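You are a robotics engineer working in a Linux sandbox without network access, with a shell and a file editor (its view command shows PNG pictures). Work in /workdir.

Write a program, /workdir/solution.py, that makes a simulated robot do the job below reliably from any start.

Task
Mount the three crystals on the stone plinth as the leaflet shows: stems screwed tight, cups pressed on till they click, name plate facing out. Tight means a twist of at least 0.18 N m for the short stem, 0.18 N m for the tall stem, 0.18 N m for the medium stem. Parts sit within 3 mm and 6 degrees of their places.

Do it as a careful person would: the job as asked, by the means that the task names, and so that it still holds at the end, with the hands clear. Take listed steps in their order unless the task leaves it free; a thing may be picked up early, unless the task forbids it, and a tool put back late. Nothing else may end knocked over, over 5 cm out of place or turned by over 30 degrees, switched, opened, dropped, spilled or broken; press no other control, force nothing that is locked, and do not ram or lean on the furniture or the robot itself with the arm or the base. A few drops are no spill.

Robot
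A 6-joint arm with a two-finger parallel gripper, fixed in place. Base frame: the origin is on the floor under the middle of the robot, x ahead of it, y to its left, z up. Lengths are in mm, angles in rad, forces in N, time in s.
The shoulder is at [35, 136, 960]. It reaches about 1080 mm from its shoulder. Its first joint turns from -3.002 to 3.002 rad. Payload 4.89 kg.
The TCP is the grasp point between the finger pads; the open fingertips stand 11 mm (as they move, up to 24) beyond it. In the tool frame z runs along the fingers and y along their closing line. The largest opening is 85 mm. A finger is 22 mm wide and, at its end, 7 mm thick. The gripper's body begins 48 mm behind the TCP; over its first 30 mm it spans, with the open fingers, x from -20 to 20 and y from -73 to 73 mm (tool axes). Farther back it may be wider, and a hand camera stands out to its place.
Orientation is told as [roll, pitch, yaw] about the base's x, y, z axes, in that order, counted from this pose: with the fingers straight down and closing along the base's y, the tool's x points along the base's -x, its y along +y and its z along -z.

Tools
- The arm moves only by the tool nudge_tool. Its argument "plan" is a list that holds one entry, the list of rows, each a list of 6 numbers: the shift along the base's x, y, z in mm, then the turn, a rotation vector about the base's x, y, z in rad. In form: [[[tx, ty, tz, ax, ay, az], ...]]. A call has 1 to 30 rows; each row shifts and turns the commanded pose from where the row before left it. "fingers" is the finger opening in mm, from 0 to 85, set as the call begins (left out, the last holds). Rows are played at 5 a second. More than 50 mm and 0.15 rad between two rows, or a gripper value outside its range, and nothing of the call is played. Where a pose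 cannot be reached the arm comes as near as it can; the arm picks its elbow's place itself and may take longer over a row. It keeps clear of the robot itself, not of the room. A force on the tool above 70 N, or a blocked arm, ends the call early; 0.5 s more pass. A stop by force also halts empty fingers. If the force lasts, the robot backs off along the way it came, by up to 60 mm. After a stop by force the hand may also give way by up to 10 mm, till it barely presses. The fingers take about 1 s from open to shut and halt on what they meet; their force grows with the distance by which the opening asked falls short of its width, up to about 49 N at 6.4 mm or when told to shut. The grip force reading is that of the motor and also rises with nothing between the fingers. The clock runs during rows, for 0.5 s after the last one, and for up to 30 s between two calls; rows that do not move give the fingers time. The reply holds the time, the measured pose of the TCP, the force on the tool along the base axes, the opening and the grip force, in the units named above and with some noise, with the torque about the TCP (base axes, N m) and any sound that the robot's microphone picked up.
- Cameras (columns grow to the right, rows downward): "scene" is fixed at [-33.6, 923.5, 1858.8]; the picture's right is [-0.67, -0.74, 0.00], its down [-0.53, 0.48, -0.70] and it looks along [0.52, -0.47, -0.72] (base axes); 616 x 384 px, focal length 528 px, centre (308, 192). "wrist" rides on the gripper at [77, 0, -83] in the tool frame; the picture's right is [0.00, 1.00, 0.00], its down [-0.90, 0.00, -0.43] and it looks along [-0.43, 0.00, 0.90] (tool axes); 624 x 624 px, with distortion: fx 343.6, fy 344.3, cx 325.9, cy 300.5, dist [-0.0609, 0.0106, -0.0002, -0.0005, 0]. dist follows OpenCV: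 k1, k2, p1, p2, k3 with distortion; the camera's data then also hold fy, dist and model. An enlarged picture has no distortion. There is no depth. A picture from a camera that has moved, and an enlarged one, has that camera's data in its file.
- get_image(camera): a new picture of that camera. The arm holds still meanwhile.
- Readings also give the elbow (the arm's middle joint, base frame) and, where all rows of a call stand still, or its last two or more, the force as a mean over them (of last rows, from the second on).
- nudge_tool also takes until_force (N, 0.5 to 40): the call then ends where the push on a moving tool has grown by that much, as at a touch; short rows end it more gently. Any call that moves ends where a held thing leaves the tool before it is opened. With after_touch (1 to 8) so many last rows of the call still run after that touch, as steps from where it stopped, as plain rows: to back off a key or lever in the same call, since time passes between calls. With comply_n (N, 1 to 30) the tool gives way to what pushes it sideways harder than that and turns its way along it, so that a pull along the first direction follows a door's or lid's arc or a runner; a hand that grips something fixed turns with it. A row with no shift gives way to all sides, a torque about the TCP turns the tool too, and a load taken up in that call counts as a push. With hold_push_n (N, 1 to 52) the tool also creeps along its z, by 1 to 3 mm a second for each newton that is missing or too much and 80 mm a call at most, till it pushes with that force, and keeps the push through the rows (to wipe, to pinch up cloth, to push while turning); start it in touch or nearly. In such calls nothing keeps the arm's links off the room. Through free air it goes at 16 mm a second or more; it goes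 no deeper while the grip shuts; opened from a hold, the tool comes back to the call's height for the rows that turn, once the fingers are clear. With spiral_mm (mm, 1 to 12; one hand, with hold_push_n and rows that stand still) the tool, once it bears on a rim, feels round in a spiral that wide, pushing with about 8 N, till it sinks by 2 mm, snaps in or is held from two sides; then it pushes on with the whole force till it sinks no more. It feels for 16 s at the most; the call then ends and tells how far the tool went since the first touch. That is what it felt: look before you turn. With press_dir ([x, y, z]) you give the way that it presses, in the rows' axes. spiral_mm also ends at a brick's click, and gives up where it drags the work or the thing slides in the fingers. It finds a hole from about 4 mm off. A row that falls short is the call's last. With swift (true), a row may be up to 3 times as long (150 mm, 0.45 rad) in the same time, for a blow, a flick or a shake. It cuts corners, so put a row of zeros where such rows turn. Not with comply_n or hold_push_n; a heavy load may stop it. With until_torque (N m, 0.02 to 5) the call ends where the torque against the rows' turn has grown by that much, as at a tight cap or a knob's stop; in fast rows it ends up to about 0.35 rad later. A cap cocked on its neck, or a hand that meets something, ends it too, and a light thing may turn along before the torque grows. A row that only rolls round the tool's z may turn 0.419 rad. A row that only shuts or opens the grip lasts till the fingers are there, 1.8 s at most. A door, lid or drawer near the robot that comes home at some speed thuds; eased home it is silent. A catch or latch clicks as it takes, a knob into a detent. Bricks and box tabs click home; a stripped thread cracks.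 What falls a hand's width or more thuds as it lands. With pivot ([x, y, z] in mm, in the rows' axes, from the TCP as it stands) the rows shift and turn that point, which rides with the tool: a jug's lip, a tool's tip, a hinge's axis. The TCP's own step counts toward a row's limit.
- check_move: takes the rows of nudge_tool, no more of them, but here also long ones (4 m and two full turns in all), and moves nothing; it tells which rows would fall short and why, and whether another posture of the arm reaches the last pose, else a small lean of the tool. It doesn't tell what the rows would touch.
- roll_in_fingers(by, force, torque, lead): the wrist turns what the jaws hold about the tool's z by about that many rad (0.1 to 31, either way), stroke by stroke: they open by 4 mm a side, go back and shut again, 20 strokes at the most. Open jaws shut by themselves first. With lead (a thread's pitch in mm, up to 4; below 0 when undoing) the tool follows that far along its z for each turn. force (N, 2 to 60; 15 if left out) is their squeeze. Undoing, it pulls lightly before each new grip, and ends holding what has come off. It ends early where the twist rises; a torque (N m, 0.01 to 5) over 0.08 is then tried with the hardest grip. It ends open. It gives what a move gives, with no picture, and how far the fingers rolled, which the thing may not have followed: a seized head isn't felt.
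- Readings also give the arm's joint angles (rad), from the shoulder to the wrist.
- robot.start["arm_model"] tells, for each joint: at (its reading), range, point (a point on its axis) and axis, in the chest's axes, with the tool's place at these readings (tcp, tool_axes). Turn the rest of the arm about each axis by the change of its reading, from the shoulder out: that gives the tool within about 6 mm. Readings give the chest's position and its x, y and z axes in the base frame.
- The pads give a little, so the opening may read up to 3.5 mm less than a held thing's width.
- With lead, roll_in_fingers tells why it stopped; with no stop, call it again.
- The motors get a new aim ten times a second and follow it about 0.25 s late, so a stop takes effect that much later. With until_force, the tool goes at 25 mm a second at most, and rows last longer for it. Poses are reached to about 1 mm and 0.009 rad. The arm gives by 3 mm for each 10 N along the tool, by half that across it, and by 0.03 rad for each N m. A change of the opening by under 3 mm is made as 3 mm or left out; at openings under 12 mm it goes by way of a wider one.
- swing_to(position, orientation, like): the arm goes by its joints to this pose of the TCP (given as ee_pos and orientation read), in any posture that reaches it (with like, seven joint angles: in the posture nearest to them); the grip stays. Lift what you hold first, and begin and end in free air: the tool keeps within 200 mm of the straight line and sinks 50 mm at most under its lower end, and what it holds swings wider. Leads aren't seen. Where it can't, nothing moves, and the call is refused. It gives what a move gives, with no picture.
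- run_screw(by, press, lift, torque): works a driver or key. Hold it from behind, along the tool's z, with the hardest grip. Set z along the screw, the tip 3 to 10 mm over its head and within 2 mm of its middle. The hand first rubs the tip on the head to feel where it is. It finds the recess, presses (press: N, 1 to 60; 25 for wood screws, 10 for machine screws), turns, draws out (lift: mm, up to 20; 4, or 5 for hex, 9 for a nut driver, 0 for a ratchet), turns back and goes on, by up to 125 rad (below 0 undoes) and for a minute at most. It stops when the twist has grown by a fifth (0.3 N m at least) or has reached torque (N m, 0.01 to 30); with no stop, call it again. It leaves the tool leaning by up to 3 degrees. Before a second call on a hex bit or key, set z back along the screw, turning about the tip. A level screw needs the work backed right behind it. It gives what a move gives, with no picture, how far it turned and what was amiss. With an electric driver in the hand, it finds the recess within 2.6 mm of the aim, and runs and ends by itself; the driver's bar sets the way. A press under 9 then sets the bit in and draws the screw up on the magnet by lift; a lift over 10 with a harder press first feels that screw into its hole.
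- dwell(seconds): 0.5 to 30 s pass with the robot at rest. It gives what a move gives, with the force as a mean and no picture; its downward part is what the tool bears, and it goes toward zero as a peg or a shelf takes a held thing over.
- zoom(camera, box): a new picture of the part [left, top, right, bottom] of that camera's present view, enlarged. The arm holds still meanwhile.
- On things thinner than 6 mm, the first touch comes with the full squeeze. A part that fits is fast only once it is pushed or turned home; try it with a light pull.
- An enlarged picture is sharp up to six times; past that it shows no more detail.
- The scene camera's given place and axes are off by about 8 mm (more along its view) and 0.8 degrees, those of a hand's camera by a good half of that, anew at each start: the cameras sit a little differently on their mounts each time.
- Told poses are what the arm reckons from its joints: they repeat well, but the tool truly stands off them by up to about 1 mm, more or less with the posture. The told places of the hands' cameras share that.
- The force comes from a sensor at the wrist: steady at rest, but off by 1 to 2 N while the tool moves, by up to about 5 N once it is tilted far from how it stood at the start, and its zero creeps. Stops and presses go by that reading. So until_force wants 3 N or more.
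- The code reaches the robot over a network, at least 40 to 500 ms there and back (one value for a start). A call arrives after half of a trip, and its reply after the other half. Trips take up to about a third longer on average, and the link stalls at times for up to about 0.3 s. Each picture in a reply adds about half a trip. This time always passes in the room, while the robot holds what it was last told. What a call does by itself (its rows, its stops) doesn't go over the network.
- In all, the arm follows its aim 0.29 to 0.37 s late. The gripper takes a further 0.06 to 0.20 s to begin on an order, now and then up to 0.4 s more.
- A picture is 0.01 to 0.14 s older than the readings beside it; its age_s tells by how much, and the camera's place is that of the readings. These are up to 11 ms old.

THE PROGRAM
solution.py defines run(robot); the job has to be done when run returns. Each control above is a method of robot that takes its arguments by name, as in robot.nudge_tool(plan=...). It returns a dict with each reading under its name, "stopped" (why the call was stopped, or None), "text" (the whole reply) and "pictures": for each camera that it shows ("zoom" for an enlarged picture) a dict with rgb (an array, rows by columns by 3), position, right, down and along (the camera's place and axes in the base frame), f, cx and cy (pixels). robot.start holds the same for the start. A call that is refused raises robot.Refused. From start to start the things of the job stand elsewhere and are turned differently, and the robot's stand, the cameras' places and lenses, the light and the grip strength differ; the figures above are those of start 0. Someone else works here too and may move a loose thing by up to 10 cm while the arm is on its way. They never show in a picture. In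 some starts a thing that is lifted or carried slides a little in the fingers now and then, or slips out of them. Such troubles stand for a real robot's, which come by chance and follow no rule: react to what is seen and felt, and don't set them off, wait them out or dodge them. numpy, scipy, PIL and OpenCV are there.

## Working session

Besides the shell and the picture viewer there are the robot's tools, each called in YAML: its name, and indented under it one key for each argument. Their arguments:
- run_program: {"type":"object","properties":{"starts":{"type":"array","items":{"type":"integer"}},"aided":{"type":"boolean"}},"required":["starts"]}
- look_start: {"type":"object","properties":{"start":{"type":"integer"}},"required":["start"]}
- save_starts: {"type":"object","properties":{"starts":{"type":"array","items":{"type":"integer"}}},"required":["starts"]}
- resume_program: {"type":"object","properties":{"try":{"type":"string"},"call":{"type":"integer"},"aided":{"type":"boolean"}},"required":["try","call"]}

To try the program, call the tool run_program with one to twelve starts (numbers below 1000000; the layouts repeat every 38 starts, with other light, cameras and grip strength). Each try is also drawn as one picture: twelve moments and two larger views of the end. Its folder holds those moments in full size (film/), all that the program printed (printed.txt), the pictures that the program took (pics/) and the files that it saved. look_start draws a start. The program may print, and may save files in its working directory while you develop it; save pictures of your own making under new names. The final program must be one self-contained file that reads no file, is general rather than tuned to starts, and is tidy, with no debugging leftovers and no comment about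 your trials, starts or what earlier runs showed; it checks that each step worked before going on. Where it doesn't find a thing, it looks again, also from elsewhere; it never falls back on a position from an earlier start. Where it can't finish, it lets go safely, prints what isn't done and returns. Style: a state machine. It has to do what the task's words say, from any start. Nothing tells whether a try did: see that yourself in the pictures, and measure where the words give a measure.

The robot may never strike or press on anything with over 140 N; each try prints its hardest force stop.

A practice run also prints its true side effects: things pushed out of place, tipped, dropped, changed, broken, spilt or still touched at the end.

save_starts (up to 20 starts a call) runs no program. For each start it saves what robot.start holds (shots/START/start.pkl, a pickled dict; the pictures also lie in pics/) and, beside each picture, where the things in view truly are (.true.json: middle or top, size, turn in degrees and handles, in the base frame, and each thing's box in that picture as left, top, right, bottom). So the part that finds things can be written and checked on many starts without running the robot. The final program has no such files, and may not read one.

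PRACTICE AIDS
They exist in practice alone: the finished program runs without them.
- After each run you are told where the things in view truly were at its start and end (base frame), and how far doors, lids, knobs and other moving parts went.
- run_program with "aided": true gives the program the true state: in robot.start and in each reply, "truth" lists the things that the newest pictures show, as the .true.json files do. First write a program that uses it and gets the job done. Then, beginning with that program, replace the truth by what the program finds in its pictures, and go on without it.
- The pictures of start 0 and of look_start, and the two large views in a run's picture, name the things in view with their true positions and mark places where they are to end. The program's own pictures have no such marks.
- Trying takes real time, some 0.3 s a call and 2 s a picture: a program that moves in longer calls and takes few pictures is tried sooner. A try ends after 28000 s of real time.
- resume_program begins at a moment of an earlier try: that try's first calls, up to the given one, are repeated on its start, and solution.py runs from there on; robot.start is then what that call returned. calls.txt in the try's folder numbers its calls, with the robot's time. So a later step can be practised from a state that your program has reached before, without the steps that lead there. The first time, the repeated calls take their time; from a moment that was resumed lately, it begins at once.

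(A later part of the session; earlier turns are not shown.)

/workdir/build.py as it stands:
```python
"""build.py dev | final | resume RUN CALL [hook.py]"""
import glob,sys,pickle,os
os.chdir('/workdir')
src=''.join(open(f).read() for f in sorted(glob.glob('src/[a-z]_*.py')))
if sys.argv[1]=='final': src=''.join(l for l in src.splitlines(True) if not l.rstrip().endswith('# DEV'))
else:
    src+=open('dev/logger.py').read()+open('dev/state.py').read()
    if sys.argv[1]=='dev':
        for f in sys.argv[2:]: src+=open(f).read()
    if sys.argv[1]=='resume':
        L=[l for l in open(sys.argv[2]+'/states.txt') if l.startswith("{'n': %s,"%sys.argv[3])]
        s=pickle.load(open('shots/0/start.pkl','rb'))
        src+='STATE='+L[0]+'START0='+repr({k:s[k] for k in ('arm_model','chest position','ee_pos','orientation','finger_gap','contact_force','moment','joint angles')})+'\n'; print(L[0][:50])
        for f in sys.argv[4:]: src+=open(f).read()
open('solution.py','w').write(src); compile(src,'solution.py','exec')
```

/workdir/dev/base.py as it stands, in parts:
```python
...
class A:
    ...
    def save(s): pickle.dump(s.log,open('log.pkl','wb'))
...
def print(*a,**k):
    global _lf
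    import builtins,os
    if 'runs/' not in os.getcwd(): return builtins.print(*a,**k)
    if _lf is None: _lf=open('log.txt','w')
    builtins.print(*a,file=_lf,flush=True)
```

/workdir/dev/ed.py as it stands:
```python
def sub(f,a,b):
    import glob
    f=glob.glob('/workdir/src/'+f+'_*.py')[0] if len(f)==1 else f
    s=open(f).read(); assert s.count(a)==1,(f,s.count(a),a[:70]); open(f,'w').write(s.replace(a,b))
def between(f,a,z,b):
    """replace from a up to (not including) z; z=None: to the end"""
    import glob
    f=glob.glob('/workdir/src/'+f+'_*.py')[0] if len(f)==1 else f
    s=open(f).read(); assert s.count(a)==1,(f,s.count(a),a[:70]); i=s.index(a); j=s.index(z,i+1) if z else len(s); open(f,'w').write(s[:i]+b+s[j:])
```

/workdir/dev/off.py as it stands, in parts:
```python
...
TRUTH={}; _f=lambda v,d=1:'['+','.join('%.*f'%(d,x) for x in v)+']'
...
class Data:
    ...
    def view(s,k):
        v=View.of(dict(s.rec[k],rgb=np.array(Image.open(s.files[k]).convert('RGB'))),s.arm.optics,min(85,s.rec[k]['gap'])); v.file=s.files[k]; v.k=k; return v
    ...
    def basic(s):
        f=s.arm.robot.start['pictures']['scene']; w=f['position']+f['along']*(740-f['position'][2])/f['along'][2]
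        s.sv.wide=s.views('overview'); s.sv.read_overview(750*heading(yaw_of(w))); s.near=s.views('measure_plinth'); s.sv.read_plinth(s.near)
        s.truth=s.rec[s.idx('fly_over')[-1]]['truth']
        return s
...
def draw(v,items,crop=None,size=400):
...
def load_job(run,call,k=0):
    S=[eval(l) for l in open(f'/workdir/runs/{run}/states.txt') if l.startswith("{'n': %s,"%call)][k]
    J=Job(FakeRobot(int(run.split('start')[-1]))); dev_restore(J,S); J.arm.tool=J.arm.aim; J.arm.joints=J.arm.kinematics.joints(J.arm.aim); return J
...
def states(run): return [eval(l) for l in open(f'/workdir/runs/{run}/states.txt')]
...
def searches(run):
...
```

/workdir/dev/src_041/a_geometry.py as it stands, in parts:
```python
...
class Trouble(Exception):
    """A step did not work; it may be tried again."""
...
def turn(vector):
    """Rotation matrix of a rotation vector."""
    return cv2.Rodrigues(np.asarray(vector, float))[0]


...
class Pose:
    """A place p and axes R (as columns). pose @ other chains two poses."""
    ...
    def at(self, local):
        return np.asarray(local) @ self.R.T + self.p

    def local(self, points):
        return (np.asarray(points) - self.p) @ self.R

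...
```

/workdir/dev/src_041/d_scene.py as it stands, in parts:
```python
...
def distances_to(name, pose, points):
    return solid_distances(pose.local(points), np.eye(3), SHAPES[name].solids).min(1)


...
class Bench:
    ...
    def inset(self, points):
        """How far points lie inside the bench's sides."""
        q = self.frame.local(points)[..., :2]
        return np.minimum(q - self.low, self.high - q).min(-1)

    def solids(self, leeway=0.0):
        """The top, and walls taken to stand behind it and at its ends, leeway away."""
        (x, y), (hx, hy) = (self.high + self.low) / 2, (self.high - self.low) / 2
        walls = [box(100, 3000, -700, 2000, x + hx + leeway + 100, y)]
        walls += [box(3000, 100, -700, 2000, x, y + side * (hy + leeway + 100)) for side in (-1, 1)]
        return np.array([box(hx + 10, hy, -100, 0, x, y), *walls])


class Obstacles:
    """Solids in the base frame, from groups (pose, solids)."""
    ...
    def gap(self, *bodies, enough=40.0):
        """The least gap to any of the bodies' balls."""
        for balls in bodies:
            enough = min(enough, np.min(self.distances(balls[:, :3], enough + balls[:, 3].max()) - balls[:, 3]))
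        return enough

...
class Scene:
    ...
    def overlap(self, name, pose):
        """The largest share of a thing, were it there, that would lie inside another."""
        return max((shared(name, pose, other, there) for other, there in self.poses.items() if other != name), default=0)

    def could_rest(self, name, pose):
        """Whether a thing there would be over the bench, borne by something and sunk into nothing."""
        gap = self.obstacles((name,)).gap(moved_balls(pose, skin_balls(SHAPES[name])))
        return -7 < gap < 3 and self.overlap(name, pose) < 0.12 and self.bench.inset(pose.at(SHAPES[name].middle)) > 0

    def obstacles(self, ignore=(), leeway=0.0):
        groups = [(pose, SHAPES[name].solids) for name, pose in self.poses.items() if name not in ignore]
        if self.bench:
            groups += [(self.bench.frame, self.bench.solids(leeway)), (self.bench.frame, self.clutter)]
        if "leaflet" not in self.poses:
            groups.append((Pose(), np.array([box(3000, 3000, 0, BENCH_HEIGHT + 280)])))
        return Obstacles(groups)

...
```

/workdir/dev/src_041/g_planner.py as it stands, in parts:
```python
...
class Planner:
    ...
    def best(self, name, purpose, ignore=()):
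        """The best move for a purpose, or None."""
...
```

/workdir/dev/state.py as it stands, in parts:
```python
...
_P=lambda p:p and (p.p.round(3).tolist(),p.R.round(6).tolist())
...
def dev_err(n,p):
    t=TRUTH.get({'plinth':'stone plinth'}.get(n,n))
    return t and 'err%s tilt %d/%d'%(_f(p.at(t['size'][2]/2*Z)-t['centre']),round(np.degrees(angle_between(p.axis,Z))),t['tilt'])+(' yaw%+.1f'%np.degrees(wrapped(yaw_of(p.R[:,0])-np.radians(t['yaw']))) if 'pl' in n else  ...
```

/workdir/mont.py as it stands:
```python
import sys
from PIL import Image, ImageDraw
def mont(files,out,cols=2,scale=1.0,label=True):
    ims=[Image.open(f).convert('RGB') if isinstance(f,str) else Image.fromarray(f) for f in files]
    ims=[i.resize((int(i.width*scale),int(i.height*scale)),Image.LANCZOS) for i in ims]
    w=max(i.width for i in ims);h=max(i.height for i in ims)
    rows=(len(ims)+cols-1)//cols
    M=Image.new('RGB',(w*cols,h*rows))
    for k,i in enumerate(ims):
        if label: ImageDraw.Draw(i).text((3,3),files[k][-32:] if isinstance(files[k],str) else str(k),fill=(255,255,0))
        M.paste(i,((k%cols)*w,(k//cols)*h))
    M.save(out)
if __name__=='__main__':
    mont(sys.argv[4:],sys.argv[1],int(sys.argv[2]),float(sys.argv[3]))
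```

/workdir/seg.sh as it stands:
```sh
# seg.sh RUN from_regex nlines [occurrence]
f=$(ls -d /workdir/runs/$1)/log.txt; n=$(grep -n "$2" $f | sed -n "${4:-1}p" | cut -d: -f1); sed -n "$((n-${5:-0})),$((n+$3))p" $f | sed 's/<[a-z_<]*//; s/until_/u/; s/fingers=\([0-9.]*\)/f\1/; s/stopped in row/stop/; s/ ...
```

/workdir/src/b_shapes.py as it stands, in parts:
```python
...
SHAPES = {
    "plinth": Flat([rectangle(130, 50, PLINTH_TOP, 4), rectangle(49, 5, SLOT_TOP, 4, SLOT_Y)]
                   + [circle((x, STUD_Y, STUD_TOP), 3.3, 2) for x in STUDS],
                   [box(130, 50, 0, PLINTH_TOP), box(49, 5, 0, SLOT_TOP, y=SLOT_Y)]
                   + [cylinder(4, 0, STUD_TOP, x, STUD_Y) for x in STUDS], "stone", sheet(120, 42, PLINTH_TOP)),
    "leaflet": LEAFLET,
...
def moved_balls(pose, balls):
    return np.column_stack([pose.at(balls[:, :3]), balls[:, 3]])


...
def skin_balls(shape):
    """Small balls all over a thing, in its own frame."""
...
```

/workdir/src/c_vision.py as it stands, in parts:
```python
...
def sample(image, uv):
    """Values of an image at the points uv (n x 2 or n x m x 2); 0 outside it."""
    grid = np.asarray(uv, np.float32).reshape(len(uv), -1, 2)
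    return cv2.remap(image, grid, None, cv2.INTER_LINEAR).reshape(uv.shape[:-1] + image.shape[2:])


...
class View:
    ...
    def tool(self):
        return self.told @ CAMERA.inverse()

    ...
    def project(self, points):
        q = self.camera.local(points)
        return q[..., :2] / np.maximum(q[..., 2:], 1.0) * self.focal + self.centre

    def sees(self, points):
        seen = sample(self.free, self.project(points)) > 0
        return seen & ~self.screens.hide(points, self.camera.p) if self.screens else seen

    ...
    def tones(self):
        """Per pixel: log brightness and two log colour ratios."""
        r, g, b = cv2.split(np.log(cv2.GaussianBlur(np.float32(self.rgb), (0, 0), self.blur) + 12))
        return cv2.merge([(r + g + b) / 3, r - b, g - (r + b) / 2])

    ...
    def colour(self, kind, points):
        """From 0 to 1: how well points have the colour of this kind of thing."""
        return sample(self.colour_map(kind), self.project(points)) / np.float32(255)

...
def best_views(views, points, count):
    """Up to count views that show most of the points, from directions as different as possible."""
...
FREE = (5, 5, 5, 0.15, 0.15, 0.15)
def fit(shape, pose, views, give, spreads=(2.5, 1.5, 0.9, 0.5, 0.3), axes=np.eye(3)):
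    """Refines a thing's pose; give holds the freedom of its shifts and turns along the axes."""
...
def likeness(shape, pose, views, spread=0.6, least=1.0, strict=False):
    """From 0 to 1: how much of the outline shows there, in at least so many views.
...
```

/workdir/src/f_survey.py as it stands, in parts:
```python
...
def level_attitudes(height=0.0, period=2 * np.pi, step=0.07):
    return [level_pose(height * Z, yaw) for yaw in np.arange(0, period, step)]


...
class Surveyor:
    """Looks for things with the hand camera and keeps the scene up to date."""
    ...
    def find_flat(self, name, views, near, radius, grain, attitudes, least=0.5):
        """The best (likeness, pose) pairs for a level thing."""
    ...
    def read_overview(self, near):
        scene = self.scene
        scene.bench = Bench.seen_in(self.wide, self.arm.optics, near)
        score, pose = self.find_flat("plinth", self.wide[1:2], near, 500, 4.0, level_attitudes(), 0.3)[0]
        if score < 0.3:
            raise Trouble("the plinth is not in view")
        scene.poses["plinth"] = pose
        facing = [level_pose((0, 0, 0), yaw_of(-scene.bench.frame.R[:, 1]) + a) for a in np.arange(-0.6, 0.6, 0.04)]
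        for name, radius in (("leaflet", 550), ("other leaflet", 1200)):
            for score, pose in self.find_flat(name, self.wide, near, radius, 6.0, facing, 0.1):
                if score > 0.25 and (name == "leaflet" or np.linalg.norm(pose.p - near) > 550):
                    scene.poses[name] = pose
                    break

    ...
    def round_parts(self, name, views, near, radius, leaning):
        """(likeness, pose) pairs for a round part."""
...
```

```bash
cd /workdir && cat > /tmp/v.py <<'EOF'
exec(open('/workdir/dev/off.py').read())
L=Pose([740.718, -660.233, 739.703], [[-0.762176, 0.64737, -0.0], [-0.64737, -0.762176, 0.0], [-0.0, 0.0, 1.0]])
n='selenite tower'; sh=SHAPES[n]
for a,get in searches('042_start39'):
    if a['n'] in (750,):
        J,V,_=get(); sc=J.scene; sc.poses['leaflet']=L; sc.poses.pop(n,None); sc.clutter=sc.clutter[:0]
        c=np.array(TRUTH[n]['centre']); best=[]
        ch=best_views(V,c[None]+np.zeros((3,3)),6)
        for yaw in np.arange(0,6.28,0.4):
            R=turn(yaw*Z)@turn(np.radians(74)*Y); p=fit(sh,Pose(c-R@[0,0,34],R),ch,FREE,(3,2.5,1.8,1.2,0.8,0.5)); best.append((likeness(sh,p,ch),p))
        s,p=max(best,key=lambda e:e[0]); print(_P(p)); print(s,likeness(sh,p,ch,strict=True,least=2.5),dev_err(n,p),sc.could_rest(n,p),sc.overlap(n,p),sc.obstacles((n,)).gap(moved_balls(p, skin_balls(sh))))
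        for v in ch:
            t=sample(v.tones(),v.project(p.at(sh.patch))); print(v.k,t.mean(0)-[0,*J.arm.optics.tint],v.colour('white',p.at(sh.patch)).mean())
        _sw=sweep
        def sweep(*a,**k):
            r=_sw(*a,**k); print('sweep',len(a[2]),len(a[3]),'nearest spot',np.linalg.norm((a[2]-c)[:,:2],axis=1).min().round(),[int(np.linalg.norm(q.at(sh.middle)-c)) for q in r]); return r
        print([(round(s,2),dev_err(n,q)) for s,q in J.surveyor.round_parts(n,V,sc.poses['plinth'].p,620,True)])
EOF
OMP_NUM_THREADS=1 timeout 500 python /tmp/v.py
```

```text
([556.963, -632.34, 757.72], [[0.020975, 0.913806, 0.405609], [-0.305857, 0.392112, -0.867583], [-0.951847, -0.105861, 0.287718]])
0.6668529557663453 0.6668529557663453 err[-0.2,0.2,0.5] tilt 73/74 False 0.08333333333333333 -11.65495133051138
215 [5.22 0.07 0.01] 0.9095098
216 [5.34 0.04 0.01] 0.9956209
217 [5.13 0.08 0.01] 0.7180065
222 [4.8  0.04 0.01] 0.815
234 [5.24 0.09 0.01] 0.9974837
232 [5.23 0.05 0.01] 0.9536602
sweep 798 221 nearest spot 293.0 [309, 326, 320, 347, 329, 320, 317, 309, 334]
sweep 798 1 nearest spot 293.0 [327]
sweep 91 442 nearest spot 135.0 []
sweep 91 2 nearest spot 135.0 []
sweep 427 663 nearest spot 169.0 []
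sweep 427 3 nearest spot 169.0 []
sweep 12432 221 nearest spot 1.0 [0, 24, 10, 838, 838, 842, 817, 849, 38]
sweep 12432 1 nearest spot 1.0 [20, 10, 223, 233]
[(0.25, 'err[-15.4,32.5,-10.0] tilt 106/74')]
```

```bash
cd /workdir && sed -n 328,345p src/b_shapes.py; sed -n 96,112p src/b_shapes.py; cat > /tmp/v.py <<'EOF'
exec(open('/workdir/dev/off.py').read())
L=Pose([740.718, -660.233, 739.703], [[-0.762176, 0.64737, -0.0], [-0.64737, -0.762176, 0.0], [-0.0, 0.0, 1.0]])
p=Pose([556.963, -632.34, 757.72], [[0.020975, 0.913806, 0.405609], [-0.305857, 0.392112, -0.867583], [-0.951847, -0.105861, 0.287718]])
sh=SHAPES['selenite tower']; b=moved_balls(p,skin_balls(sh)); q=L.local(b[:,:3]); d=((-96+(q[:,2]-3)*150/262)-q[:,1])*np.cos(np.arctan(150/262)); k=d.argmin(); print(q[k],d[k],b[k,3],distances_to('leaflet',L,b[:,:3]).min())
J=load_job('042_start39',750); J.scene.poses['leaflet']=L; sc=J.scene
print(sc.bench.low,sc.bench.high,sc.bench.inset(p.p),Obstacles([(sc.bench.frame,sc.bench.solids())]).gap(b))
EOF
OMP_NUM_THREADS=1 timeout 500 python /tmp/v.py
```

```text
def moved_balls(pose, balls):
    return np.column_stack([pose.at(balls[:, :3]), balls[:, 3]])


@functools.cache
def skin_balls(shape):
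    """Small balls all over a thing, in its own frame."""
    points = []
    for x, y, z, hx, hy, hz, is_round in shape.solids:
        for level in np.linspace(z - hz, z + hz, int(hz / 6) + 2):
            ring = circle((0, 0, level), hx, 10) if is_round else rectangle(hx, hy, level, 8)
            points.append(ring[:, :3] + [x, y, 0])
    points = np.vstack(points)
    return np.column_stack([points, np.full(len(points), 0.5)])


class Turned(Shape):
    """A solid of revolution about z, given by its profile (radius, height) from the foot up."""

    STEP = 1.6
    symmetry = None

    def __init__(self, profile, solids, colour):
        self.profile = np.array(profile, float)
        self.solids = np.array(solids, float)
        self.colour = colour
        self.radius, self.height = self.profile.max(0)
        self.middle = self.height / 2 * Z
        self.size = np.hypot(self.radius, self.height / 2)
        section = np.zeros((int(4 * self.height) + 9, int(8 * self.radius) + 17), np.uint8)
        self._middle = section.shape[1] // 2
        both = np.vstack([self.profile, self.profile[::-1] * [-1, 1]])
        cv2.fillPoly(section, [np.rint(4 * both + [self._middle, 4]).astype(np.int32)], 1)
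[137.8  -75.02  31.14] -4.227229429305434 0.5 -3.857498485511087
[-203.51 -628.35] [ 497.26 1181.94] 273.9601233194556 -0.46343641527790425
```

```bash
cd /workdir && cat >> /tmp/v.py <<'EOF'
print({n:(round(distances_to(n,q,b[:,:3]).min(),1),q.p.round()) for n,q in sc.poses.items() if 'leaf' in n})
for d in sorted(glob.glob('/workdir/runs/04*')):
    S=states(os.path.basename(d))[0]['poses']; print(d[-12:],'other leaflet' in S and np.linalg.norm(np.subtract(S['leaflet'][0],S['other leaflet'][0])).round())
EOF
OMP_NUM_THREADS=1 timeout 500 python /tmp/v.py
```

```text
[137.8  -75.02  31.14] -4.227229429305434 0.5 -3.857498485511087
[-203.51 -628.35] [ 497.26 1181.94] 273.9601233194556 -0.46343641527790425
{'leaflet': (np.float64(-3.9), array([ 741., -660.,  740.])), 'other leaflet': (np.float64(-11.2), array([ 739., -649.,  740.]))}
040_start104 961.0
041_start103 False
041_start104 959.0
/041_start49 0.0
/041_start50 0.0
/041_start51 0.0
/041_start52 0.0
/041_start53 0.0
/041_start54 0.0
/041_start55 934.0
/041_start56 0.0
/042_start38 0.0
/042_start39 0.0
/042_start44 0.0
/042_start55 934.0
/042_start57 0.0
/042_start58 0.0
/042_start59 0.0
/042_start60 1.0
```

```bash
cd /workdir && cat > dev/leaf2.py <<'EOF'
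exec(open('/workdir/dev/off.py').read())
runs=sorted(glob.glob('/workdir/runs/04[12]*'))[int(sys.argv[1])::2]
_ff=Surveyor.find_flat
def ff(s,name,views,near,*a,**k):
    r=_ff(s,name,views,near,*a,**k)
    if 'leaflet' in name: b=s.scene.bench; print('  ',name[:5],[(round(sc,2),*[int(v) for v in (b.frame.local(p.p)[:2]-[b.low[0],0])]) for sc,p in r if sc>0.12][:6])
    return r
Surveyor.find_flat=ff
for d in runs:
  print(d[-8:]); D=Data(d).basic()
EOF
OMP_NUM_THREADS=1 timeout 570 python dev/leaf2.py 0 > /tmp/l0.txt & OMP_NUM_THREADS=1 timeout 570 python dev/leaf2.py 1; wait; cat /tmp/l0.txt
```

```text
start104
   leafl [(0.82, 598, -52), (0.82, 598, -51), (0.44, 597, -114), (0.41, 599, 2), (0.34, 601, 55), (0.14, 670, -86)]
   other [(0.84, 577, 907), (0.82, 597, -52), (0.82, 598, -51), (0.82, 598, -51), (0.34, 601, 55), (0.24, 698, 1048)]
_start50
   leafl [(0.52, 553, -198), (0.52, 553, -198), (0.28, 575, -197), (0.27, 570, -86), (0.24, 670, -204)]
   other [(0.52, 553, -198), (0.52, 553, -198), (0.44, 559, 778), (0.29, 574, -197), (0.28, 576, 795), (0.2, 626, 845)]
_start52
   leafl [(0.52, 556, -85), (0.52, 556, -85), (0.24, 666, -56), (0.21, 610, -99), (0.18, 413, -63), (0.12, 527, -81)]
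   other [(0.52, 556, -85), (0.52, 556, -85), (0.26, 665, -112), (0.15, 693, -125)]
_start54
   leafl [(0.79, 531, -50), (0.79, 531, -50), (0.36, 533, 10), (0.29, 534, 60), (0.25, 642, -89), (0.23, 553, -45)]
   other [(0.79, 531, -50), (0.79, 531, -50), (0.56, 568, 905), (0.36, 533, 10), (0.23, 405, 779)]
_start56
   leafl [(0.49, 516, -86), (0.49, 516, -86), (0.34, 518, -65), (0.26, 522, 23), (0.23, 628, -112), (0.22, 637, -113)]
   other [(0.49, 516, -86), (0.39, 510, -83), (0.34, 518, -65), (0.23, 628, -112)]
_start39
   leafl [(0.77, 503, -213), (0.77, 503, -213), (0.34, 492, -327), (0.32, 512, -104), (0.27, 511, -120), (0.17, 456, -218)]
   other [(0.77, 503, -213), (0.16, 673, 861), (0.16, 572, 762), (0.12, 628, 815)]
_start55
   leafl [(0.61, 554, -46), (0.46, 550, -48), (0.45, 551, -23), (0.42, 562, -110), (0.17, 673, -68), (0.15, 661, -16)]
   other [(0.64, 564, 887), (0.61, 554, -46), (0.61, 554, -46), (0.45, 551, -23), (0.41, 562, -110), (0.35, 565, 870)]
_start58
   leafl [(0.81, 544, -27), (0.81, 544, -27), (0.57, 541, -6), (0.48, 556, -89), (0.35, 564, -138), (0.27, 654, -45)]
   other [(0.81, 544, -27), (0.81, 544, -27), (0.6, 568, 890), (0.57, 541, -6), (0.24, 577, 860), (0.22, 407, 751)]
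_start60
   leafl [(0.49, 581, -164), (0.49, 581, -164), (0.39, 573, -164), (0.24, 582, -245), (0.22, 694, -204), (0.21, 701, -207)]
   other [(0.49, 581, -164), (0.41, 576, -164), (0.3, 597, -158), (0.3, 568, 807), (0.15, 639, 834), (0.14, 575, 771)]
start103
   leafl [(0.79, 494, -147), (0.79, 494, -147), (0.51, 494, -128), (0.44, 497, -201), (0.24, 596, -192), (0.17, 604, -264)]
   other []
_start49
   leafl [(0.87, 572, -97), (0.87, 572, -97), (0.38, 565, 11), (0.37, 580, -209), (0.32, 671, -74), (0.28, 593, -93)]
   other [(0.87, 572, -97), (0.54, 572, 845), (0.47, 568, -38), (0.35, 583, -95), (0.33, 591, 866), (0.17, 430, 726)]
_start51
   leafl [(0.76, 487, -301), (0.71, 488, -302), (0.32, 483, -413), (0.21, 467, -294)]
   other [(0.71, 488, -302), (0.43, 578, 795)]
_start53
   leafl [(0.81, 519, -261), (0.4, 510, -298), (0.4, 531, -216), (0.34, 492, -370), (0.13, 490, -241)]
   other [(0.81, 519, -261), (0.45, 524, -242), (0.45, 565, 808), (0.45, 565, 807), (0.18, 620, 865), (0.15, 583, 776)]
_start55
   leafl [(0.61, 554, -46), (0.45, 551, -23), (0.43, 549, -48), (0.41, 562, -109), (0.17, 669, -68), (0.15, 660, -16)]
   other [(0.64, 564, 887), (0.61, 554, -46), (0.45, 551, -23), (0.42, 561, -99), (0.36, 566, 871), (0.33, 545, -49)]
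_start38
   leafl [(0.83, 467, -45), (0.27, 486, -39), (0.26, 572, -22), (0.22, 444, -47), (0.21, 578, -75), (0.16, 448, -24)]
   other [(0.83, 467, -45), (0.41, 562, 929), (0.41, 562, 928), (0.35, 479, -42), (0.23, 400, 800), (0.2, 576, 919)]
_start44
   leafl [(0.85, 557, -224), (0.42, 566, -224), (0.38, 551, -167), (0.38, 561, -260), (0.32, 568, -336), (0.23, 676, -209)]
   other [(0.85, 557, -224), (0.49, 567, 771), (0.47, 564, -224), (0.24, 599, 804), (0.19, 567, 743)]
_start57
   leafl [(0.81, 555, -223), (0.81, 555, -223), (0.46, 552, -176), (0.37, 546, -113), (0.34, 564, -330), (0.12, 610, -265)]
   other [(0.81, 555, -223), (0.26, 516, 709), (0.24, 648, 867), (0.19, 633, 819), (0.18, 421, 606), (0.13, 582, 740)]
_start59
   leafl [(0.75, 540, -207), (0.75, 540, -207), (0.75, 540, -207), (0.25, 550, -314), (0.18, 672, -186), (0.16, 586, -221)]
   other [(0.75, 540, -207)]
```

```bash
cd /workdir && cat > /tmp/e.py <<'EOF'
exec(open('/workdir/dev/ed.py').read())
sub('f','''        score, pose = self.find_flat("plinth", self.wide[1:2], near, 500, 4.0, level_attitudes(), 0.3)[0]
        if score < 0.3:
            raise Trouble("the plinth is not in view")
        scene.poses["plinth"] = pose
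''','''        score, plinth = self.find_flat("plinth", self.wide[1:2], near, 500, 4.0, level_attitudes(), 0.3)[0]
        if score < 0.3:
            raise Trouble("the plinth is not in view")
        scene.poses["plinth"] = plinth
''')
sub('f','''np.linalg.norm(pose.p - near) > 550):''','''np.linalg.norm(pose.p - plinth.p) > 650):''')
EOF
python /tmp/e.py; cat > dev/h_leaf39.py <<'EOF'
def dev_hook(J,state):
    J.scene.poses['leaflet']=Pose([740.718, -660.233, 739.703], Rotation.from_matrix([[-0.762176, 0.64737, -0.0], [-0.64737, -0.762176, 0.0], [-0.0, 0.0, 1.0]]).as_matrix()); del J.scene.poses['other leaflet']; return state
EOF
python build.py resume runs/042_start39 750 dev/h_leaf39.py; sed -n 748,752p runs/042_start39/calls.txt | cut -c1-120; ./seg.sh 042_start39 'amethyst point slid' 14 1 14;  ./seg.sh 042_start39 'amethyst point slid' 14 2 22 | grep -v 'settle'
```

```text
{'n': 750, 'state': 'recover', 'poses': {'plinth':
748 1617.5 s nudge_tool
749 1619.8 s nudge_tool
750 1621.3 s nudge_tool
751 1623.5 s nudge_tool
752 1626.1 s nudge_tool
#587 settle 2 | [746.9,-444.3,837.0] [0.002,0.000,0.009] F[0.0,0.2,0.0] M[-0.04,0.01,0.01] g38.8/0 
#588 settle 2 | [747.7,-444.4,836.9] [0.002,0.000,0.009] F[-0.1,0.2,-0.2] M[-0.03,0.00,0.02] g38.8/0 
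#589 take 10 uforce=9.0| [747.9,-443.8,791.7] [0.002,0.000,0.009] F[0.2,0.1,0.2] M[-0.01,0.03,0.02] g38.8/0 
#590 fingers 1 f0.0| [747.9,-443.8,791.9] [0.004,0.000,0.009] F[0.1,0.3,0.4] M[-0.01,0.01,0.03] g22.5/46 
#591 fingers 1 f0.0| [747.9,-443.8,791.9] [0.004,0.000,0.009] F[0.1,0.3,0.6] M[-0.01,0.03,0.03] g22.5/46 
#592 pic140 picture_hold
HOLD amethyst point stay 0.76 0.2 slid 0.77 1.1 held: err[0.5,0.3,0.6] tilt 0/0 seen: err[0.5,0.2,0.5] tilt 0/0
#593 lift 5 uforce=16.0| [747.5,-443.9,816.3] [0.002,0.000,0.009] F[0.2,0.2,-1.6] M[-0.02,0.02,0.01] g22.5/46 
== carry amethyst point (call 593, cpu 123, real 1401)
#594 travel 13 | [666.0,-375.7,984.5] [0.000,0.002,0.017] F[0.2,0.1,-0.8] M[0.00,0.02,0.01] g22.5/46 
#595 pic141 picture_hold
HOLD amethyst point stay 0.24 0.1 slid 0.26 0.5 held: err[-0.4,0.3,1.2] tilt 0/0 seen: err[-0.4,0.3,1.2] tilt 0/0
#596 pic142 picture_hold
HOLD amethyst point stay 0.19 0.3 slid 0.19 1.3 held: err[-0.4,0.3,1.2] tilt 0/0 seen: err[-0.5,0.3,0.9] tilt 0/0
Setback: the amethyst point slid in the fingers.
== recover amethyst point (call 596, cpu 124, real 1407)
#597 pic143 picture_hold
HOLD amethyst point stay 0.24 0.2 slid 0.25 0.5 held: err[-0.4,0.3,1.2] tilt 0/0 seen: err[-0.5,0.3,1.0] tilt 0/0
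#598 pic144 picture_hold
HOLD amethyst point stay 0.19 0.3 slid 0.2 0.4 held: err[-0.4,0.3,1.2] tilt 0/0 seen: err[-0.5,0.3,0.9] tilt 0/0
== shed amethyst point (call 598, cpu 125, real 1410)
#599 travel 12 | [670.1,-242.3,859.3] [-0.004,0.004,0.178] F[-0.1,0.6,-0.5] M[-0.08,-0.02,0.03] g22.5/46 
#600 shed 30 uforce=4.0| [670.9,-242.6,794.7] [-0.004,0.002,0.178] F[-0.1,0.3,0.2] M[-0.02,-0.04,0.03] g22.5/46 stop 24: touch
#601 fingers 1 f35.5| [670.7,-242.0,794.5] [-0.004,0.002,0.178] F[-0.1,0.1,0.3] M[0.00,-0.02,0.02] g35.2/0 
#602 let_go 5 | [671.0,-241.8,840.0] [-0.004,0.002,0.178] F[0.1,1.0,-0.6] M[-0.14,0.01,0.00] g35.2/0 
Setback: the amethyst point had to be laid down.
== recover amethyst point (call 602, cpu 125, real 1421)
#603 back_off 6 uforce=20.0| [670.3,-241.9,864.5] [-0.004,0.002,0.178] F[0.2,0.3,-0.7] M[-0.05,0.04,0.01] g35.2/0 
== search amethyst point (call 603, cpu 125, real 1423)
INSPECT amethyst point 0.88 [-0.1  0.1  0. ] err[0.6,0.4,0.6] tilt 0/0
== decide amethyst point (call 646, cpu 130, real 1470)
MISFIT amethyst point 133.3 -152.1 0.0
MISFIT amethyst point 133.3 -152.1 0.0
== grasp amethyst point (call 646, cpu 130, real 1471)
MOVE amethyst point True w 22.5 slant 0 open 38.5 merit 24.2 [ 666. -376.  893.] 1.0
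#647 fingers 1 f38.5| [735.2,-213.5,912.4] [-0.485,-0.164,-0.855] F[-0.3,-0.6,0.4] M[0.11,-0.04,0.02] g38.5/0 
#648 travel 16 | [670.6,-242.2,836.5] [0.002,0.000,0.167] F[-0.1,0.5,0.1] M[-0.06,-0.02,0.03] g38.5/0 
#649 pic171 take
LAST LOOK amethyst point 0.7 0.89 err[0.6,0.4,0.6] tilt 0/0
#650 take 10 uforce=9.0| [670.6,-242.5,792.0] [0.002,0.000,0.167] F[-0.2,0.5,-0.1] M[-0.07,-0.03,0.02] g38.5/0 
#651 fingers 1 f0.0| [670.6,-242.5,792.1] [0.002,0.000,0.176] F[-0.1,0.4,0.2] M[-0.03,-0.01,0.02] g22.5/46 
#652 fingers 1 f0.0| [670.6,-242.5,792.1] [0.002,0.000,0.176] F[-0.1,0.4,0.3] M[-0.03,-0.03,0.02] g22.5/46 
#653 pic172 picture_hold
HOLD amethyst point stay 0.8 0.1 slid 0.81 0.3 held: err[0.6,-0.5,0.6] tilt 0/0 seen: err[0.5,-0.4,0.6] tilt 0/0
#654 lift 5 uforce=16.0| [670.3,-242.1,815.9] [0.002,0.000,0.176] F[-0.1,0.6,-1.7] M[-0.08,-0.01,0.00] g22.5/46 
== carry amethyst point (call 654, cpu 130, real 1481)
#655 travel 12 | [665.3,-375.2,984.0] [0.002,0.003,0.026] F[-0.2,0.6,-1.1] M[-0.08,-0.02,0.01] g22.5/46 
#656 pic173 picture_hold
HOLD amethyst point stay 0.25 0.3 slid 0.26 0.5 held: err[0.2,-0.2,0.5] tilt 0/0 seen: err[0.1,-0.1,0.3] tilt 0/0
#657 pic174 picture_hold
HOLD amethyst point stay 0.22 0.2 slid 0.22 0.3 held: err[0.2,-0.2,0.5] tilt 0/0 seen: err[0.1,-0.1,0.3] tilt 0/0
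Setback: the amethyst point slid in the fingers.
== recover amethyst point (call 657, cpu 131, real 1487)
#658 pic175 picture_hold
HOLD amethyst point stay 0.26 0.2 slid 0.26 0.3 held: err[0.2,-0.2,0.5] tilt 0/0 seen: err[0.1,-0.1,0.3] tilt 0/0
#659 pic176 picture_hold
HOLD amethyst point stay 0.22 0.3 slid 0.22 0.3 held: err[0.2,-0.2,0.5] tilt 0/0 seen: err[0.1,-0.1,0.2] tilt 0/0
== shed amethyst point (call 659, cpu 132, real 1490)
#660 travel 12 | [670.0,-241.8,859.0] [0.003,0.004,0.188] F[-0.2,0.1,-0.8] M[-0.02,-0.03,0.03] g22.5/45 
#661 shed 30 uforce=4.0| [671.0,-242.4,792.1] [0.003,0.004,0.188] F[0.0,0.1,-0.1] M[0.00,-0.02,0.02] g22.5/45 stop 25: touch
#662 fingers 1 f35.5| [670.9,-241.4,792.4] [0.002,0.004,0.188] F[-0.2,-0.2,0.0] M[0.02,-0.03,0.02] g35.2/0 
#663 let_go 6 | [670.4,-242.0,837.3] [0.002,0.004,0.188] F[-0.3,-0.1,-0.7] M[0.00,-0.03,0.01] g35.2/0 
Setback: the amethyst point had to be laid down.
== recover amethyst point (call 663, cpu 133, real 1500)
#664 back_off 6 uforce=20.0| [670.2,-242.0,861.6] [0.003,0.004,0.188] F[-0.3,-0.1,-0.8] M[0.02,-0.04,0.00] g35.2/0 
== search amethyst point (call 664, cpu 133, real 1501)
```

resume_program:
  try: "042_start39"
  call: 750
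  aided: true

```text
start 39: the program ran to its end; ended at 1931 s after 154 calls; force stops 0; side effects: none; picture: runs/043_start39/film.png
truly, at the start (base frame, mm): stone plinth middle [676.0, -386.0, 764.0], turned 46.0 degrees; step plate middle [582.0, -258.0, 761.0], turned -102.0 degrees; name plate middle [479.0, -532.0, 765.0], turned -130.0 degrees; rose quartz ball middle [467.0, -362.0, 764.0], turned -110.0 degrees; amethyst point middle [747.0, -444.0, 778.0], turned -89.0 degrees; selenite tower middle [558.0, -613.0, 774.0], turned 133.0 degrees; short stem middle [625.0, -95.0, 753.0], turned 19.0 degrees; claw cup middle [847.0, -297.0, 767.0], turned -62.0 degrees; tall stem middle [873.0, -401.0, 754.0], turned 59.0 degrees; deep cup middle [875.0, -32.0, 756.0], turned -98.0 degrees; medium stem middle [962.0, -373.0, 753.0], turned -63.0 degrees; wide cup middle [760.0, -101.0, 750.0], turned 116.0 degrees; plate rest middle [582.0, -258.0, 749.0], turned -102.0 degrees
truly, at the end (base frame, mm): stone plinth middle [676.0, -386.0, 764.0], turned 46.0 degrees; step plate middle [666.0, -376.0, 776.0], turned -134.0 degrees; name plate middle [702.0, -411.0, 789.0], turned 46.0 degrees; rose quartz ball middle [610.0, -433.0, 864.0], turned -109.0 degrees; amethyst point middle [666.0, -376.0, 931.0], turned -58.0 degrees; selenite tower middle [722.0, -318.0, 897.0], turned -123.0 degrees; short stem middle [610.0, -433.0, 806.0], turned 118.0 degrees; claw cup middle [610.0, -433.0, 841.0], turned -74.0 degrees; tall stem middle [666.0, -376.0, 833.0], turned 146.0 degrees; deep cup middle [666.0, -376.0, 895.0], turned -100.0 degrees; medium stem middle [721.0, -318.0, 818.0], turned -36.0 degrees; wide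 cup middle [721.0, -318.0, 860.0], turned 124.0 degrees; plate rest middle [582.0, -258.0, 749.0], turned -102.0 degrees
```

```bash
cd /workdir && python build.py final; cat src/h_fitter.py; cat > /tmp/v.py <<'EOF'
exec(open('/workdir/dev/off.py').read())
D=Data('/workdir/runs/042_start39'); J=load_job('042_start39',593); D.arm.optics=J.arm.optics; n='amethyst point'; sh=SHAPES[n]; ims=[]
for k in (140,141,142):
    v=D.view(k); p=v.tool@J.arm.in_hand; patch=p.at(sh.patch); s=v.sees(patch)
    t=sample(v.tones(),v.project(patch))[s]-[0,*J.arm.optics.tint]; print(D.rec[k]['n'],np.percentile(t,[10,50,90],axis=0).T.round(2).tolist(),v.colour('violet',patch)[s].mean(),J.arm.optics.tint)
    ims.append(draw(v,[],(p.at(sh.middle),60),400))
Image.fromarray(np.hstack(ims)).save('/tmp/m.png')
EOF
OMP_NUM_THREADS=1 timeout 500 python /tmp/v.py
```

```text
# ---------------------------------------------------------------- handling the parts

# How far above its seat a part first meets what takes it, and below which it has found its way in.
ENTRY = {"step plate": 15.0, "name plate": 10.0, "rose quartz ball": 8.0, "amethyst point": 18.0, "selenite tower": 7.0}
ENTRY |= dict.fromkeys(STEMS, 10.0) | dict.fromkeys(CUPS, PIN_LENGTH)
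INSIDE = {"step plate": 4.5, "name plate": 6.5, "rose quartz ball": 4.0, "amethyst point": 4.5, "selenite tower": 3.5}
INSIDE |= dict.fromkeys(STEMS, 7.5) | dict.fromkeys(CUPS, 3.5)
LEAD, STROKE = 1.25, 2.1  # the studs' pitch, and how far the hand turns a stem in one go
DRAG = 11.0  # the push with which the fingertips take a plate along
FIRM = 50.0  # more than any push fit needs
TIGHT = 0.32  # N m: the 0.18 asked for, with a margin for the sensor's noise


def clicked(heard):
    return "snap" in heard or "click" in heard


def centred(name, in_hand):
    """A thing's pose in the tool frame once the fingers have squared it and pushed it to their middle."""
    pinch = in_hand.local(15 * Z)
    if name in WAISTS and abs(in_hand.axis[1]) > 0.7:
        about, swing = in_hand.at(SHAPES[name].middle), turn_onto(in_hand.axis, in_hand.axis * Y)
    elif name in WAISTS:
        about, swing = in_hand.at(pinch * Z), turn_onto(in_hand.axis, in_hand.axis * [1, 0, 1])
    else:
        k = np.argmax(np.abs(in_hand.R[1]))
        pinch[k] = SHAPES[name].solids[0, k]
        about, swing = in_hand.at(pinch), turn_onto(in_hand.R[:, k], in_hand.R[:, k] * Y)
    return in_hand.turned(swing, about).shifted(-about * Y)


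class Fitter:
    """Takes things, sets them down and fits them."""

    def __init__(self, arm, scene):
        self.arm, self.scene = arm, scene
        self.pictured = None  # the held thing's pose in the tool frame, as the camera shows it
        self.clarity = 0.0  # its likeness when the fingers had just shut

    @property
    def edge_on(self):
        """Whether a plate is held by its faces. The camera sees only its rim then, which does not show a slide."""
        return self.arm.gap < 6

    def take(self, move):
        """Goes to a thing, sees that it is still there and shuts the fingers on it."""
        arm, name = self.arm, move.name
        shape, pose = SHAPES[name], self.scene.poses[name]
        tool = pose @ move.grip.hand
        ready = tool.shifted(-APPROACH * tool.axis)
        arm.travel(ready, move.opening)
        view = arm.close_up(pose.at(shape.middle), shape.size + 20)
        view.screens = self.scene.screens(name)
        seen = fit(shape, pose, [view], LEVEL)
        shift = np.linalg.norm(seen.at(shape.middle) - pose.at(shape.middle))
        print("LAST LOOK", name, round(shift, 1), round(likeness(shape, seen, [view], least=0.3), 2), dev_err(name, pose))  # DEV
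        if shift > 3 or likeness(shape, seen, [view], least=0.3) < POSSIBLE:
            raise Trouble(f"the {name} is no longer where it was")
        arm.settle(ready)
        arm.straight(tool, stride=5.0, until_force=9.0)
        if (tool.p - arm.tool.p) @ tool.axis > 2.5:
            arm.straight(ready)
            raise Trouble(f"the fingers met something on their way to the {name}")
        if isinstance(shape, Flat) and move.grip.width > 20:
            self.reach_under(shape, pose, move.grip.width)
        arm.fingers(0)
        arm.fingers(0)
        if not -4.5 < arm.gap - move.grip.width < 3.5 or arm.gap < EMPTY:
            self.let_go(max(move.opening, arm.gap + 4))
            raise Trouble(f"the fingers did not close on the {name}")
        arm.held, arm.in_hand, arm.heard = name, centred(name, arm.tool.inverse() @ pose), ""
        self.clarity, self.pictured = self.picture_hold(arm.in_hand, 10)
        if self.clarity > SURE and apart(shape, self.pictured, arm.in_hand) > 3:
            arm.in_hand = centred(name, self.pictured)

    def reach_under(self, shape, pose, width):
        """Sinks the fingertips past a thin plate's underside, or till they all but touch what it lies on."""
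        arm, centre, halves = self.arm, shape.solids[0, :3], shape.solids[0, 3:6]
        normal = pose.R[:, halves.argmin()] * np.sign(pose.R[2, halves.argmin()])
        corners = arm.tool.at([(x, 0, fingertip(width)) for x in (-11, 11)])
        short = np.min((corners - pose.at(centre)) @ normal) + halves.min()
        if short > 0:
            loose, growth = arm.force, fingertip(width) - fingertip(arm.gap)
            arm.straight(arm.aim.shifted(-(short + growth + 2.5) * normal), stride=0.8, until_force=3.0)
            for _ in range(4):
                arm.play([], rest=2)
                push = (arm.force - loose) @ normal
                print("UNDER", round(short, 1), round(push, 1), arm.tool.p.round(1))  # DEV
                if push < 2:
                    break
                arm.play([arm.aim.shifted(0.3 * push * normal)])
            arm.play([arm.aim.shifted(0.6 * growth * abs(normal @ arm.tool.axis) * normal)])

    def picture_hold(self, guess, reach):
        """Likeness and pose in the tool frame of the held thing, which may have slid up to reach from the guess."""
        arm = self.arm
        if self.edge_on:
            return 0.0, guess
        shape, pose = SHAPES[arm.held], arm.tool @ guess
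        views = [arm.close_up(pose.at(shape.middle), shape.size + reach + 5)]
        views[0].screens = self.scene.screens(arm.held)
        pinch, closing = arm.tool.at(15 * Z), arm.tool.R[:, 1]
        down = unit(closing[2] * closing - Z)
        swivel = 0.0 if isinstance(shape, Ball) else min(0.2, 8 / shape.size)

        def fitted(start, give, spreads):
            seen = fit(shape, start, views, give * np.array([3, 1, 5, 0, swivel, 0]), spreads, arm.tool.R)
            return likeness(shape, seen, views, 0.5, 0.3), seen

        stayed = fitted(pose, 0.12, (1.2, 0.8, 0.5, 0.3))
        swings = np.unique(swivel * np.arange(-reach // 5, reach // 5 + 1))
        slid = max((fitted(pose.turned(turn(swing * closing), pinch).shifted(drop * down), 1.0, (2.5, 1.5, 0.9, 0.5, 0.3))
                    for drop in range(-5, reach + 1, 5) for swing in swings),
                   key=lambda entry: entry[0] - 0.004 * apart(shape, entry[1], pose))
        score, seen = stayed if stayed[0] > 0.75 * slid[0] else slid
        print("HOLD", arm.held, "stay", round(stayed[0], 2), round(apart(shape, stayed[1], pose), 1), "slid", round(slid[0], 2), round(apart(shape, slid[1], pose), 1), "held:", dev_err(arm.held, arm.tool @ arm.in_hand), "seen:", dev_err(arm.held, seen))  # DEV
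        return score, arm.tool.inverse() @ seen

    def check_hold(self):
        """Follows the held thing if it has slid in the fingers; tells how far that was, or inf if it is not made out."""
        arm = self.arm
        score, seen = self.picture_hold(self.pictured, 10)
        if score < 0.7 * self.clarity:
            score, seen = self.picture_hold(self.pictured, 35)
        if score < min(0.5 * self.clarity, POSSIBLE):
            return np.inf
        slid = apart(SHAPES[arm.held], seen, self.pictured)
        if slid > 1.2:
            arm.in_hand = centred(arm.held, seen @ self.pictured.inverse() @ arm.in_hand)
            self.pictured = seen
        return slid

    def lift(self):
        arm = self.arm
        rest = arm.aim
        if arm.straight(rest.shifted(24 * Z), stride=5.0, until_force=16.0):
            arm.straight(rest)
            name = arm.held
            self.let_go(arm.gap + 6)
            raise Trouble(f"the {name} is held down")

    def let_go(self, opening):
        """Opens the fingers and draws them off what they held."""
        arm = self.arm
        if arm.held:
            self.scene.place(arm.held, arm.tool @ arm.in_hand)
        arm.held = None
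        arm.fingers(opening)
        arm.straight(arm.aim.shifted(-APPROACH * arm.aim.axis), stride=9.0)

    def shove(self, name, tool, shift, on_top):
        """With the shut fingertips, pushes a thing gently along or drags a plate by its top."""
        arm, over, way = self.arm, tool.shifted(APPROACH * Z), unit(shift)
        arm.travel(over, 0)
        arm.settle(over)
        if arm.straight(tool.shifted(-6 * on_top * Z), stride=2.0, until_force=4.0) and not on_top:
            arm.straight(arm.aim.shifted(1.2 * Z))
        if arm.aim.p[2] > tool.p[2] + 5:
            self.scene.mark(arm.tool.at(fingertip(0) * Z))
            raise Trouble(f"the fingers met something beside the {name}")
        if on_top:
            arm.play([], 3, hold_push_n=DRAG, press_dir=[0, 0, -1])
            arm.straight(arm.aim.shifted(shift), stride=2.5, hold_push_n=DRAG, press_dir=[0, 0, -1])
        else:
            arm.straight(arm.aim.shifted(shift), stride=2.5, until_force=12.0)
            arm.straight(arm.aim.shifted(-RUN_UP * way))
        self.scene.place(name, self.scene.poses[name].shifted(max((arm.tool.p - tool.p) @ way, 0) * way))
        arm.straight(arm.aim.shifted(25 * Z), stride=5.0)

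    def hover(self, goal, height):
        """Brings the held thing exactly above the goal, from nearby."""
        arm = self.arm
        over = (goal @ arm.in_hand.inverse()).shifted(height * Z)
        arm.straight(over, stride=5.0, swing=0.05, rest=1)
        arm.settle(over, arm.in_hand.p)

    def above(self, goal):
        return (self.arm.tool @ self.arm.in_hand).p[2] - goal.p[2]

    def lower(self, goal, force=4.0):
        """Lowers the held thing till it bears on something; tells how far above the goal that is."""
        arm = self.arm
        arm.straight(arm.aim.shifted(-(self.above(goal) + 6) * Z), stride=1.5, until_force=force)
        print("LOWERED", arm.held, round(self.above(goal), 1))  # DEV
        return self.above(goal)

    def feel_in(self):
        """Feels round for the way in and pushes the held thing down it. Tells whether it sank or is held by the sides."""
        return "two sides" in (self.arm.play([], 10, hold_push_n=8.0, spiral_mm=3.5, press_dir=[0, 0, -1]) or "")

    def slot_in(self, goal):
        """Lowers an end of the held name plate into its holder; where it lands on the rim, tries to either side."""
        for aside in (0, 1.2, -1.2, 2.4, -2.4, 3.6, -3.6):
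            there = goal.shifted(aside * goal.R[:, 1])
            self.hover(there, ENTRY["name plate"] + 4)
            if self.lower(there, 6.0) < 4:
                return
        raise Trouble("the name plate did not go in")

    def insert(self, goal):
        """Lowers the held part onto or into what takes it."""
        name = self.arm.held
        self.hover(goal, ENTRY[name] + 5)
        left = self.lower(goal, 4.0 if name in WAISTS else 6.0)
        if left < -3.5:
            raise Trouble(f"nothing took the {name}")
        if left > INSIDE[name] and name != "rose quartz ball":
            caught = self.feel_in() and self.edge_on  # then it may be deeper than it seems, after a slide
            print("FELT", name, round(self.above(goal), 1))  # DEV
            if self.above(goal) > INSIDE[name] and not caught:
                raise Trouble(f"the {name} did not go in")

    def push_home(self):
        """Pushes down in small steps, and eases off again. Tells whether it clicked or stood a firm push."""
        arm = self.arm
        top, loose, home = arm.tool.p[2], arm.force[2], clicked(arm.heard)
        while not home and top - arm.tool.p[2] < 5 and top - arm.aim.p[2] < 40:
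            arm.play([arm.aim.shifted(-1.5 * Z)], rest=2)
            home = clicked(arm.heard) or arm.force[2] - loose > FIRM
            print("PUSH", round(top - arm.tool.p[2], 1), round(arm.force[2] - loose, 1), arm.heard)  # DEV
        arm.play([arm.aim.shifted((arm.tool.p - arm.aim.p) * Z)])
        return home

    def press(self):
        """Presses the held cup onto its pin and lets go. Tells whether it clicked before it slid in the grip."""
        arm, name = self.arm, self.arm.held
        home = self.push_home() and clicked(arm.heard)
        self.let_go(arm.gap + 16)
        cup = self.scene.poses[name]
        self.scene.place(name, Pose(self.scene.seats(name)[0].p, turn_onto(cup.axis, Z) @ cup.R))
        return home

    def press_with_tips(self, move):
        """Presses a cup that sits on its pin with the fingertips. Tells whether it went home."""
        arm, tool = self.arm, move.goal @ move.grip.hand
        over = tool.shifted(2 * HOVER * Z)
        arm.travel(over, move.opening)
        arm.settle(over)
        arm.heard = ""
        arm.straight(arm.aim.shifted(-(2 * HOVER + 5) * Z), stride=2.0, until_force=5.0)
        print("TIPS", (arm.tool.p - tool.p).round(1))  # DEV
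        home = -2.5 < arm.tool.p[2] - tool.p[2] < 8 and self.push_home()
        arm.straight(over, stride=9.0)
        return home

    def free_swing(self, centre, sense):
        """How far the hand can turn one way round the stem that it holds."""
        arm = self.arm
        obstacles = self.scene.obstacles((arm.held,))
        for angle in np.arange(0.1, STROKE + 0.35, 0.1):
            pose = arm.aim.turned(turn(sense * angle * Z), centre)
            if min(arm.room(obstacles, pose.shifted(-sunk * Z), arm.gap + RELEASE, spare=0.4) for sunk in (0, 5)) < 0:
                break
        return angle - 0.1

    def twist(self, centre):
        """The torque on the hand about an upright axis, in N m."""
        arm = self.arm
        return (arm.moment + np.cross(arm.tool.p - centre, arm.force) / 1000)[2]

    def tighten(self, centre, slack):
        """With the hardest grip, turns on in small steps. Tells whether the twist rose to tight."""
        arm = self.arm
        arm.fingers(0)
        for _ in range(14):
            arm.play([arm.aim.turned(turn(-0.015 * Z), centre)], rest=2)
            if self.twist(centre) - slack >= TIGHT:
                print("TIGHT", round(self.twist(centre) - slack, 2))  # DEV
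                return True
        return False

    def screw(self):
        """Turns the held stem down its stud, stroke by stroke, and lets go. Tells whether it came tight."""
        arm = self.arm
        name, home, width, stem = arm.held, arm.aim, arm.gap, arm.tool @ arm.in_hand
        ahead = self.free_swing(stem.p, -1) - 0.2
        behind = min(self.free_swing(stem.p, 1), STROKE - ahead)
        if ahead + behind < 0.3:
            raise Trouble(f"there is no room to turn the {name}")
        seat = self.scene.seats(name)[0]
        travel = np.clip(self.above(seat), 0, 5)
        self.scene.place(name, seat)
        arm.held = None
        first, turned, drift, slack, tight = 0.0, 0.0, np.zeros(3), self.twist(stem.p), False

        def at(angle, total):
            return home.turned(turn(-angle * Z), stem.p).shifted(drift - min(LEAD * total / (2 * np.pi), travel) * Z)

        while turned <= 50 and not tight:
            loose = arm.force
            arm.fingers(width - 2)
            closing = arm.tool.R[:, 1] * [1, 1, 0]
            drift += 0.1 * np.clip((arm.force - loose) @ closing, -8, 8) * closing
            angles = np.linspace(first, ahead, int(abs(ahead - first) / 0.075) + 2)[1:]
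            stopped = arm.play([at(a, turned + a - first) for a in angles], until_torque=0.09)
            last = -turn_vector(arm.tool.R @ home.R.T)[2]
            turned += max(last - first, 0.2)
            tight = bool(stopped or self.twist(stem.p) - slack > 0.12) and self.tighten(stem.p + drift, slack)
            arm.fingers(width + RELEASE)
            first, last = 0.0 if tight or turned > 50 else -behind, -turn_vector(arm.aim.R @ home.R.T)[2]
            arm.play([at(a, turned) for a in np.linspace(last, first, int(abs(last - first) / 0.28) + 2)[1:]], 2, swift=True)
            slack = self.twist(stem.p)
        print("SCREWED", name, tight, round(turned, 1), round(ahead, 1), round(behind, 1), drift.round(1))  # DEV
        self.let_go(width + RELEASE)
        return tight


592 [[3.42, 3.81, 4.28], [-0.08, -0.03, 0.05], [-0.37, -0.25, -0.13]] 0.8092631 [0.08 0.01]
595 [[3.82, 4.25, 4.69], [-0.06, 0.1, 0.21], [-0.39, -0.26, -0.12]] 0.32251522 [0.08 0.01]
596 [[3.8, 4.18, 4.64], [-0.06, 0.11, 0.18], [-0.36, -0.29, -0.11]] 0.2853879 [0.08 0.01]
```

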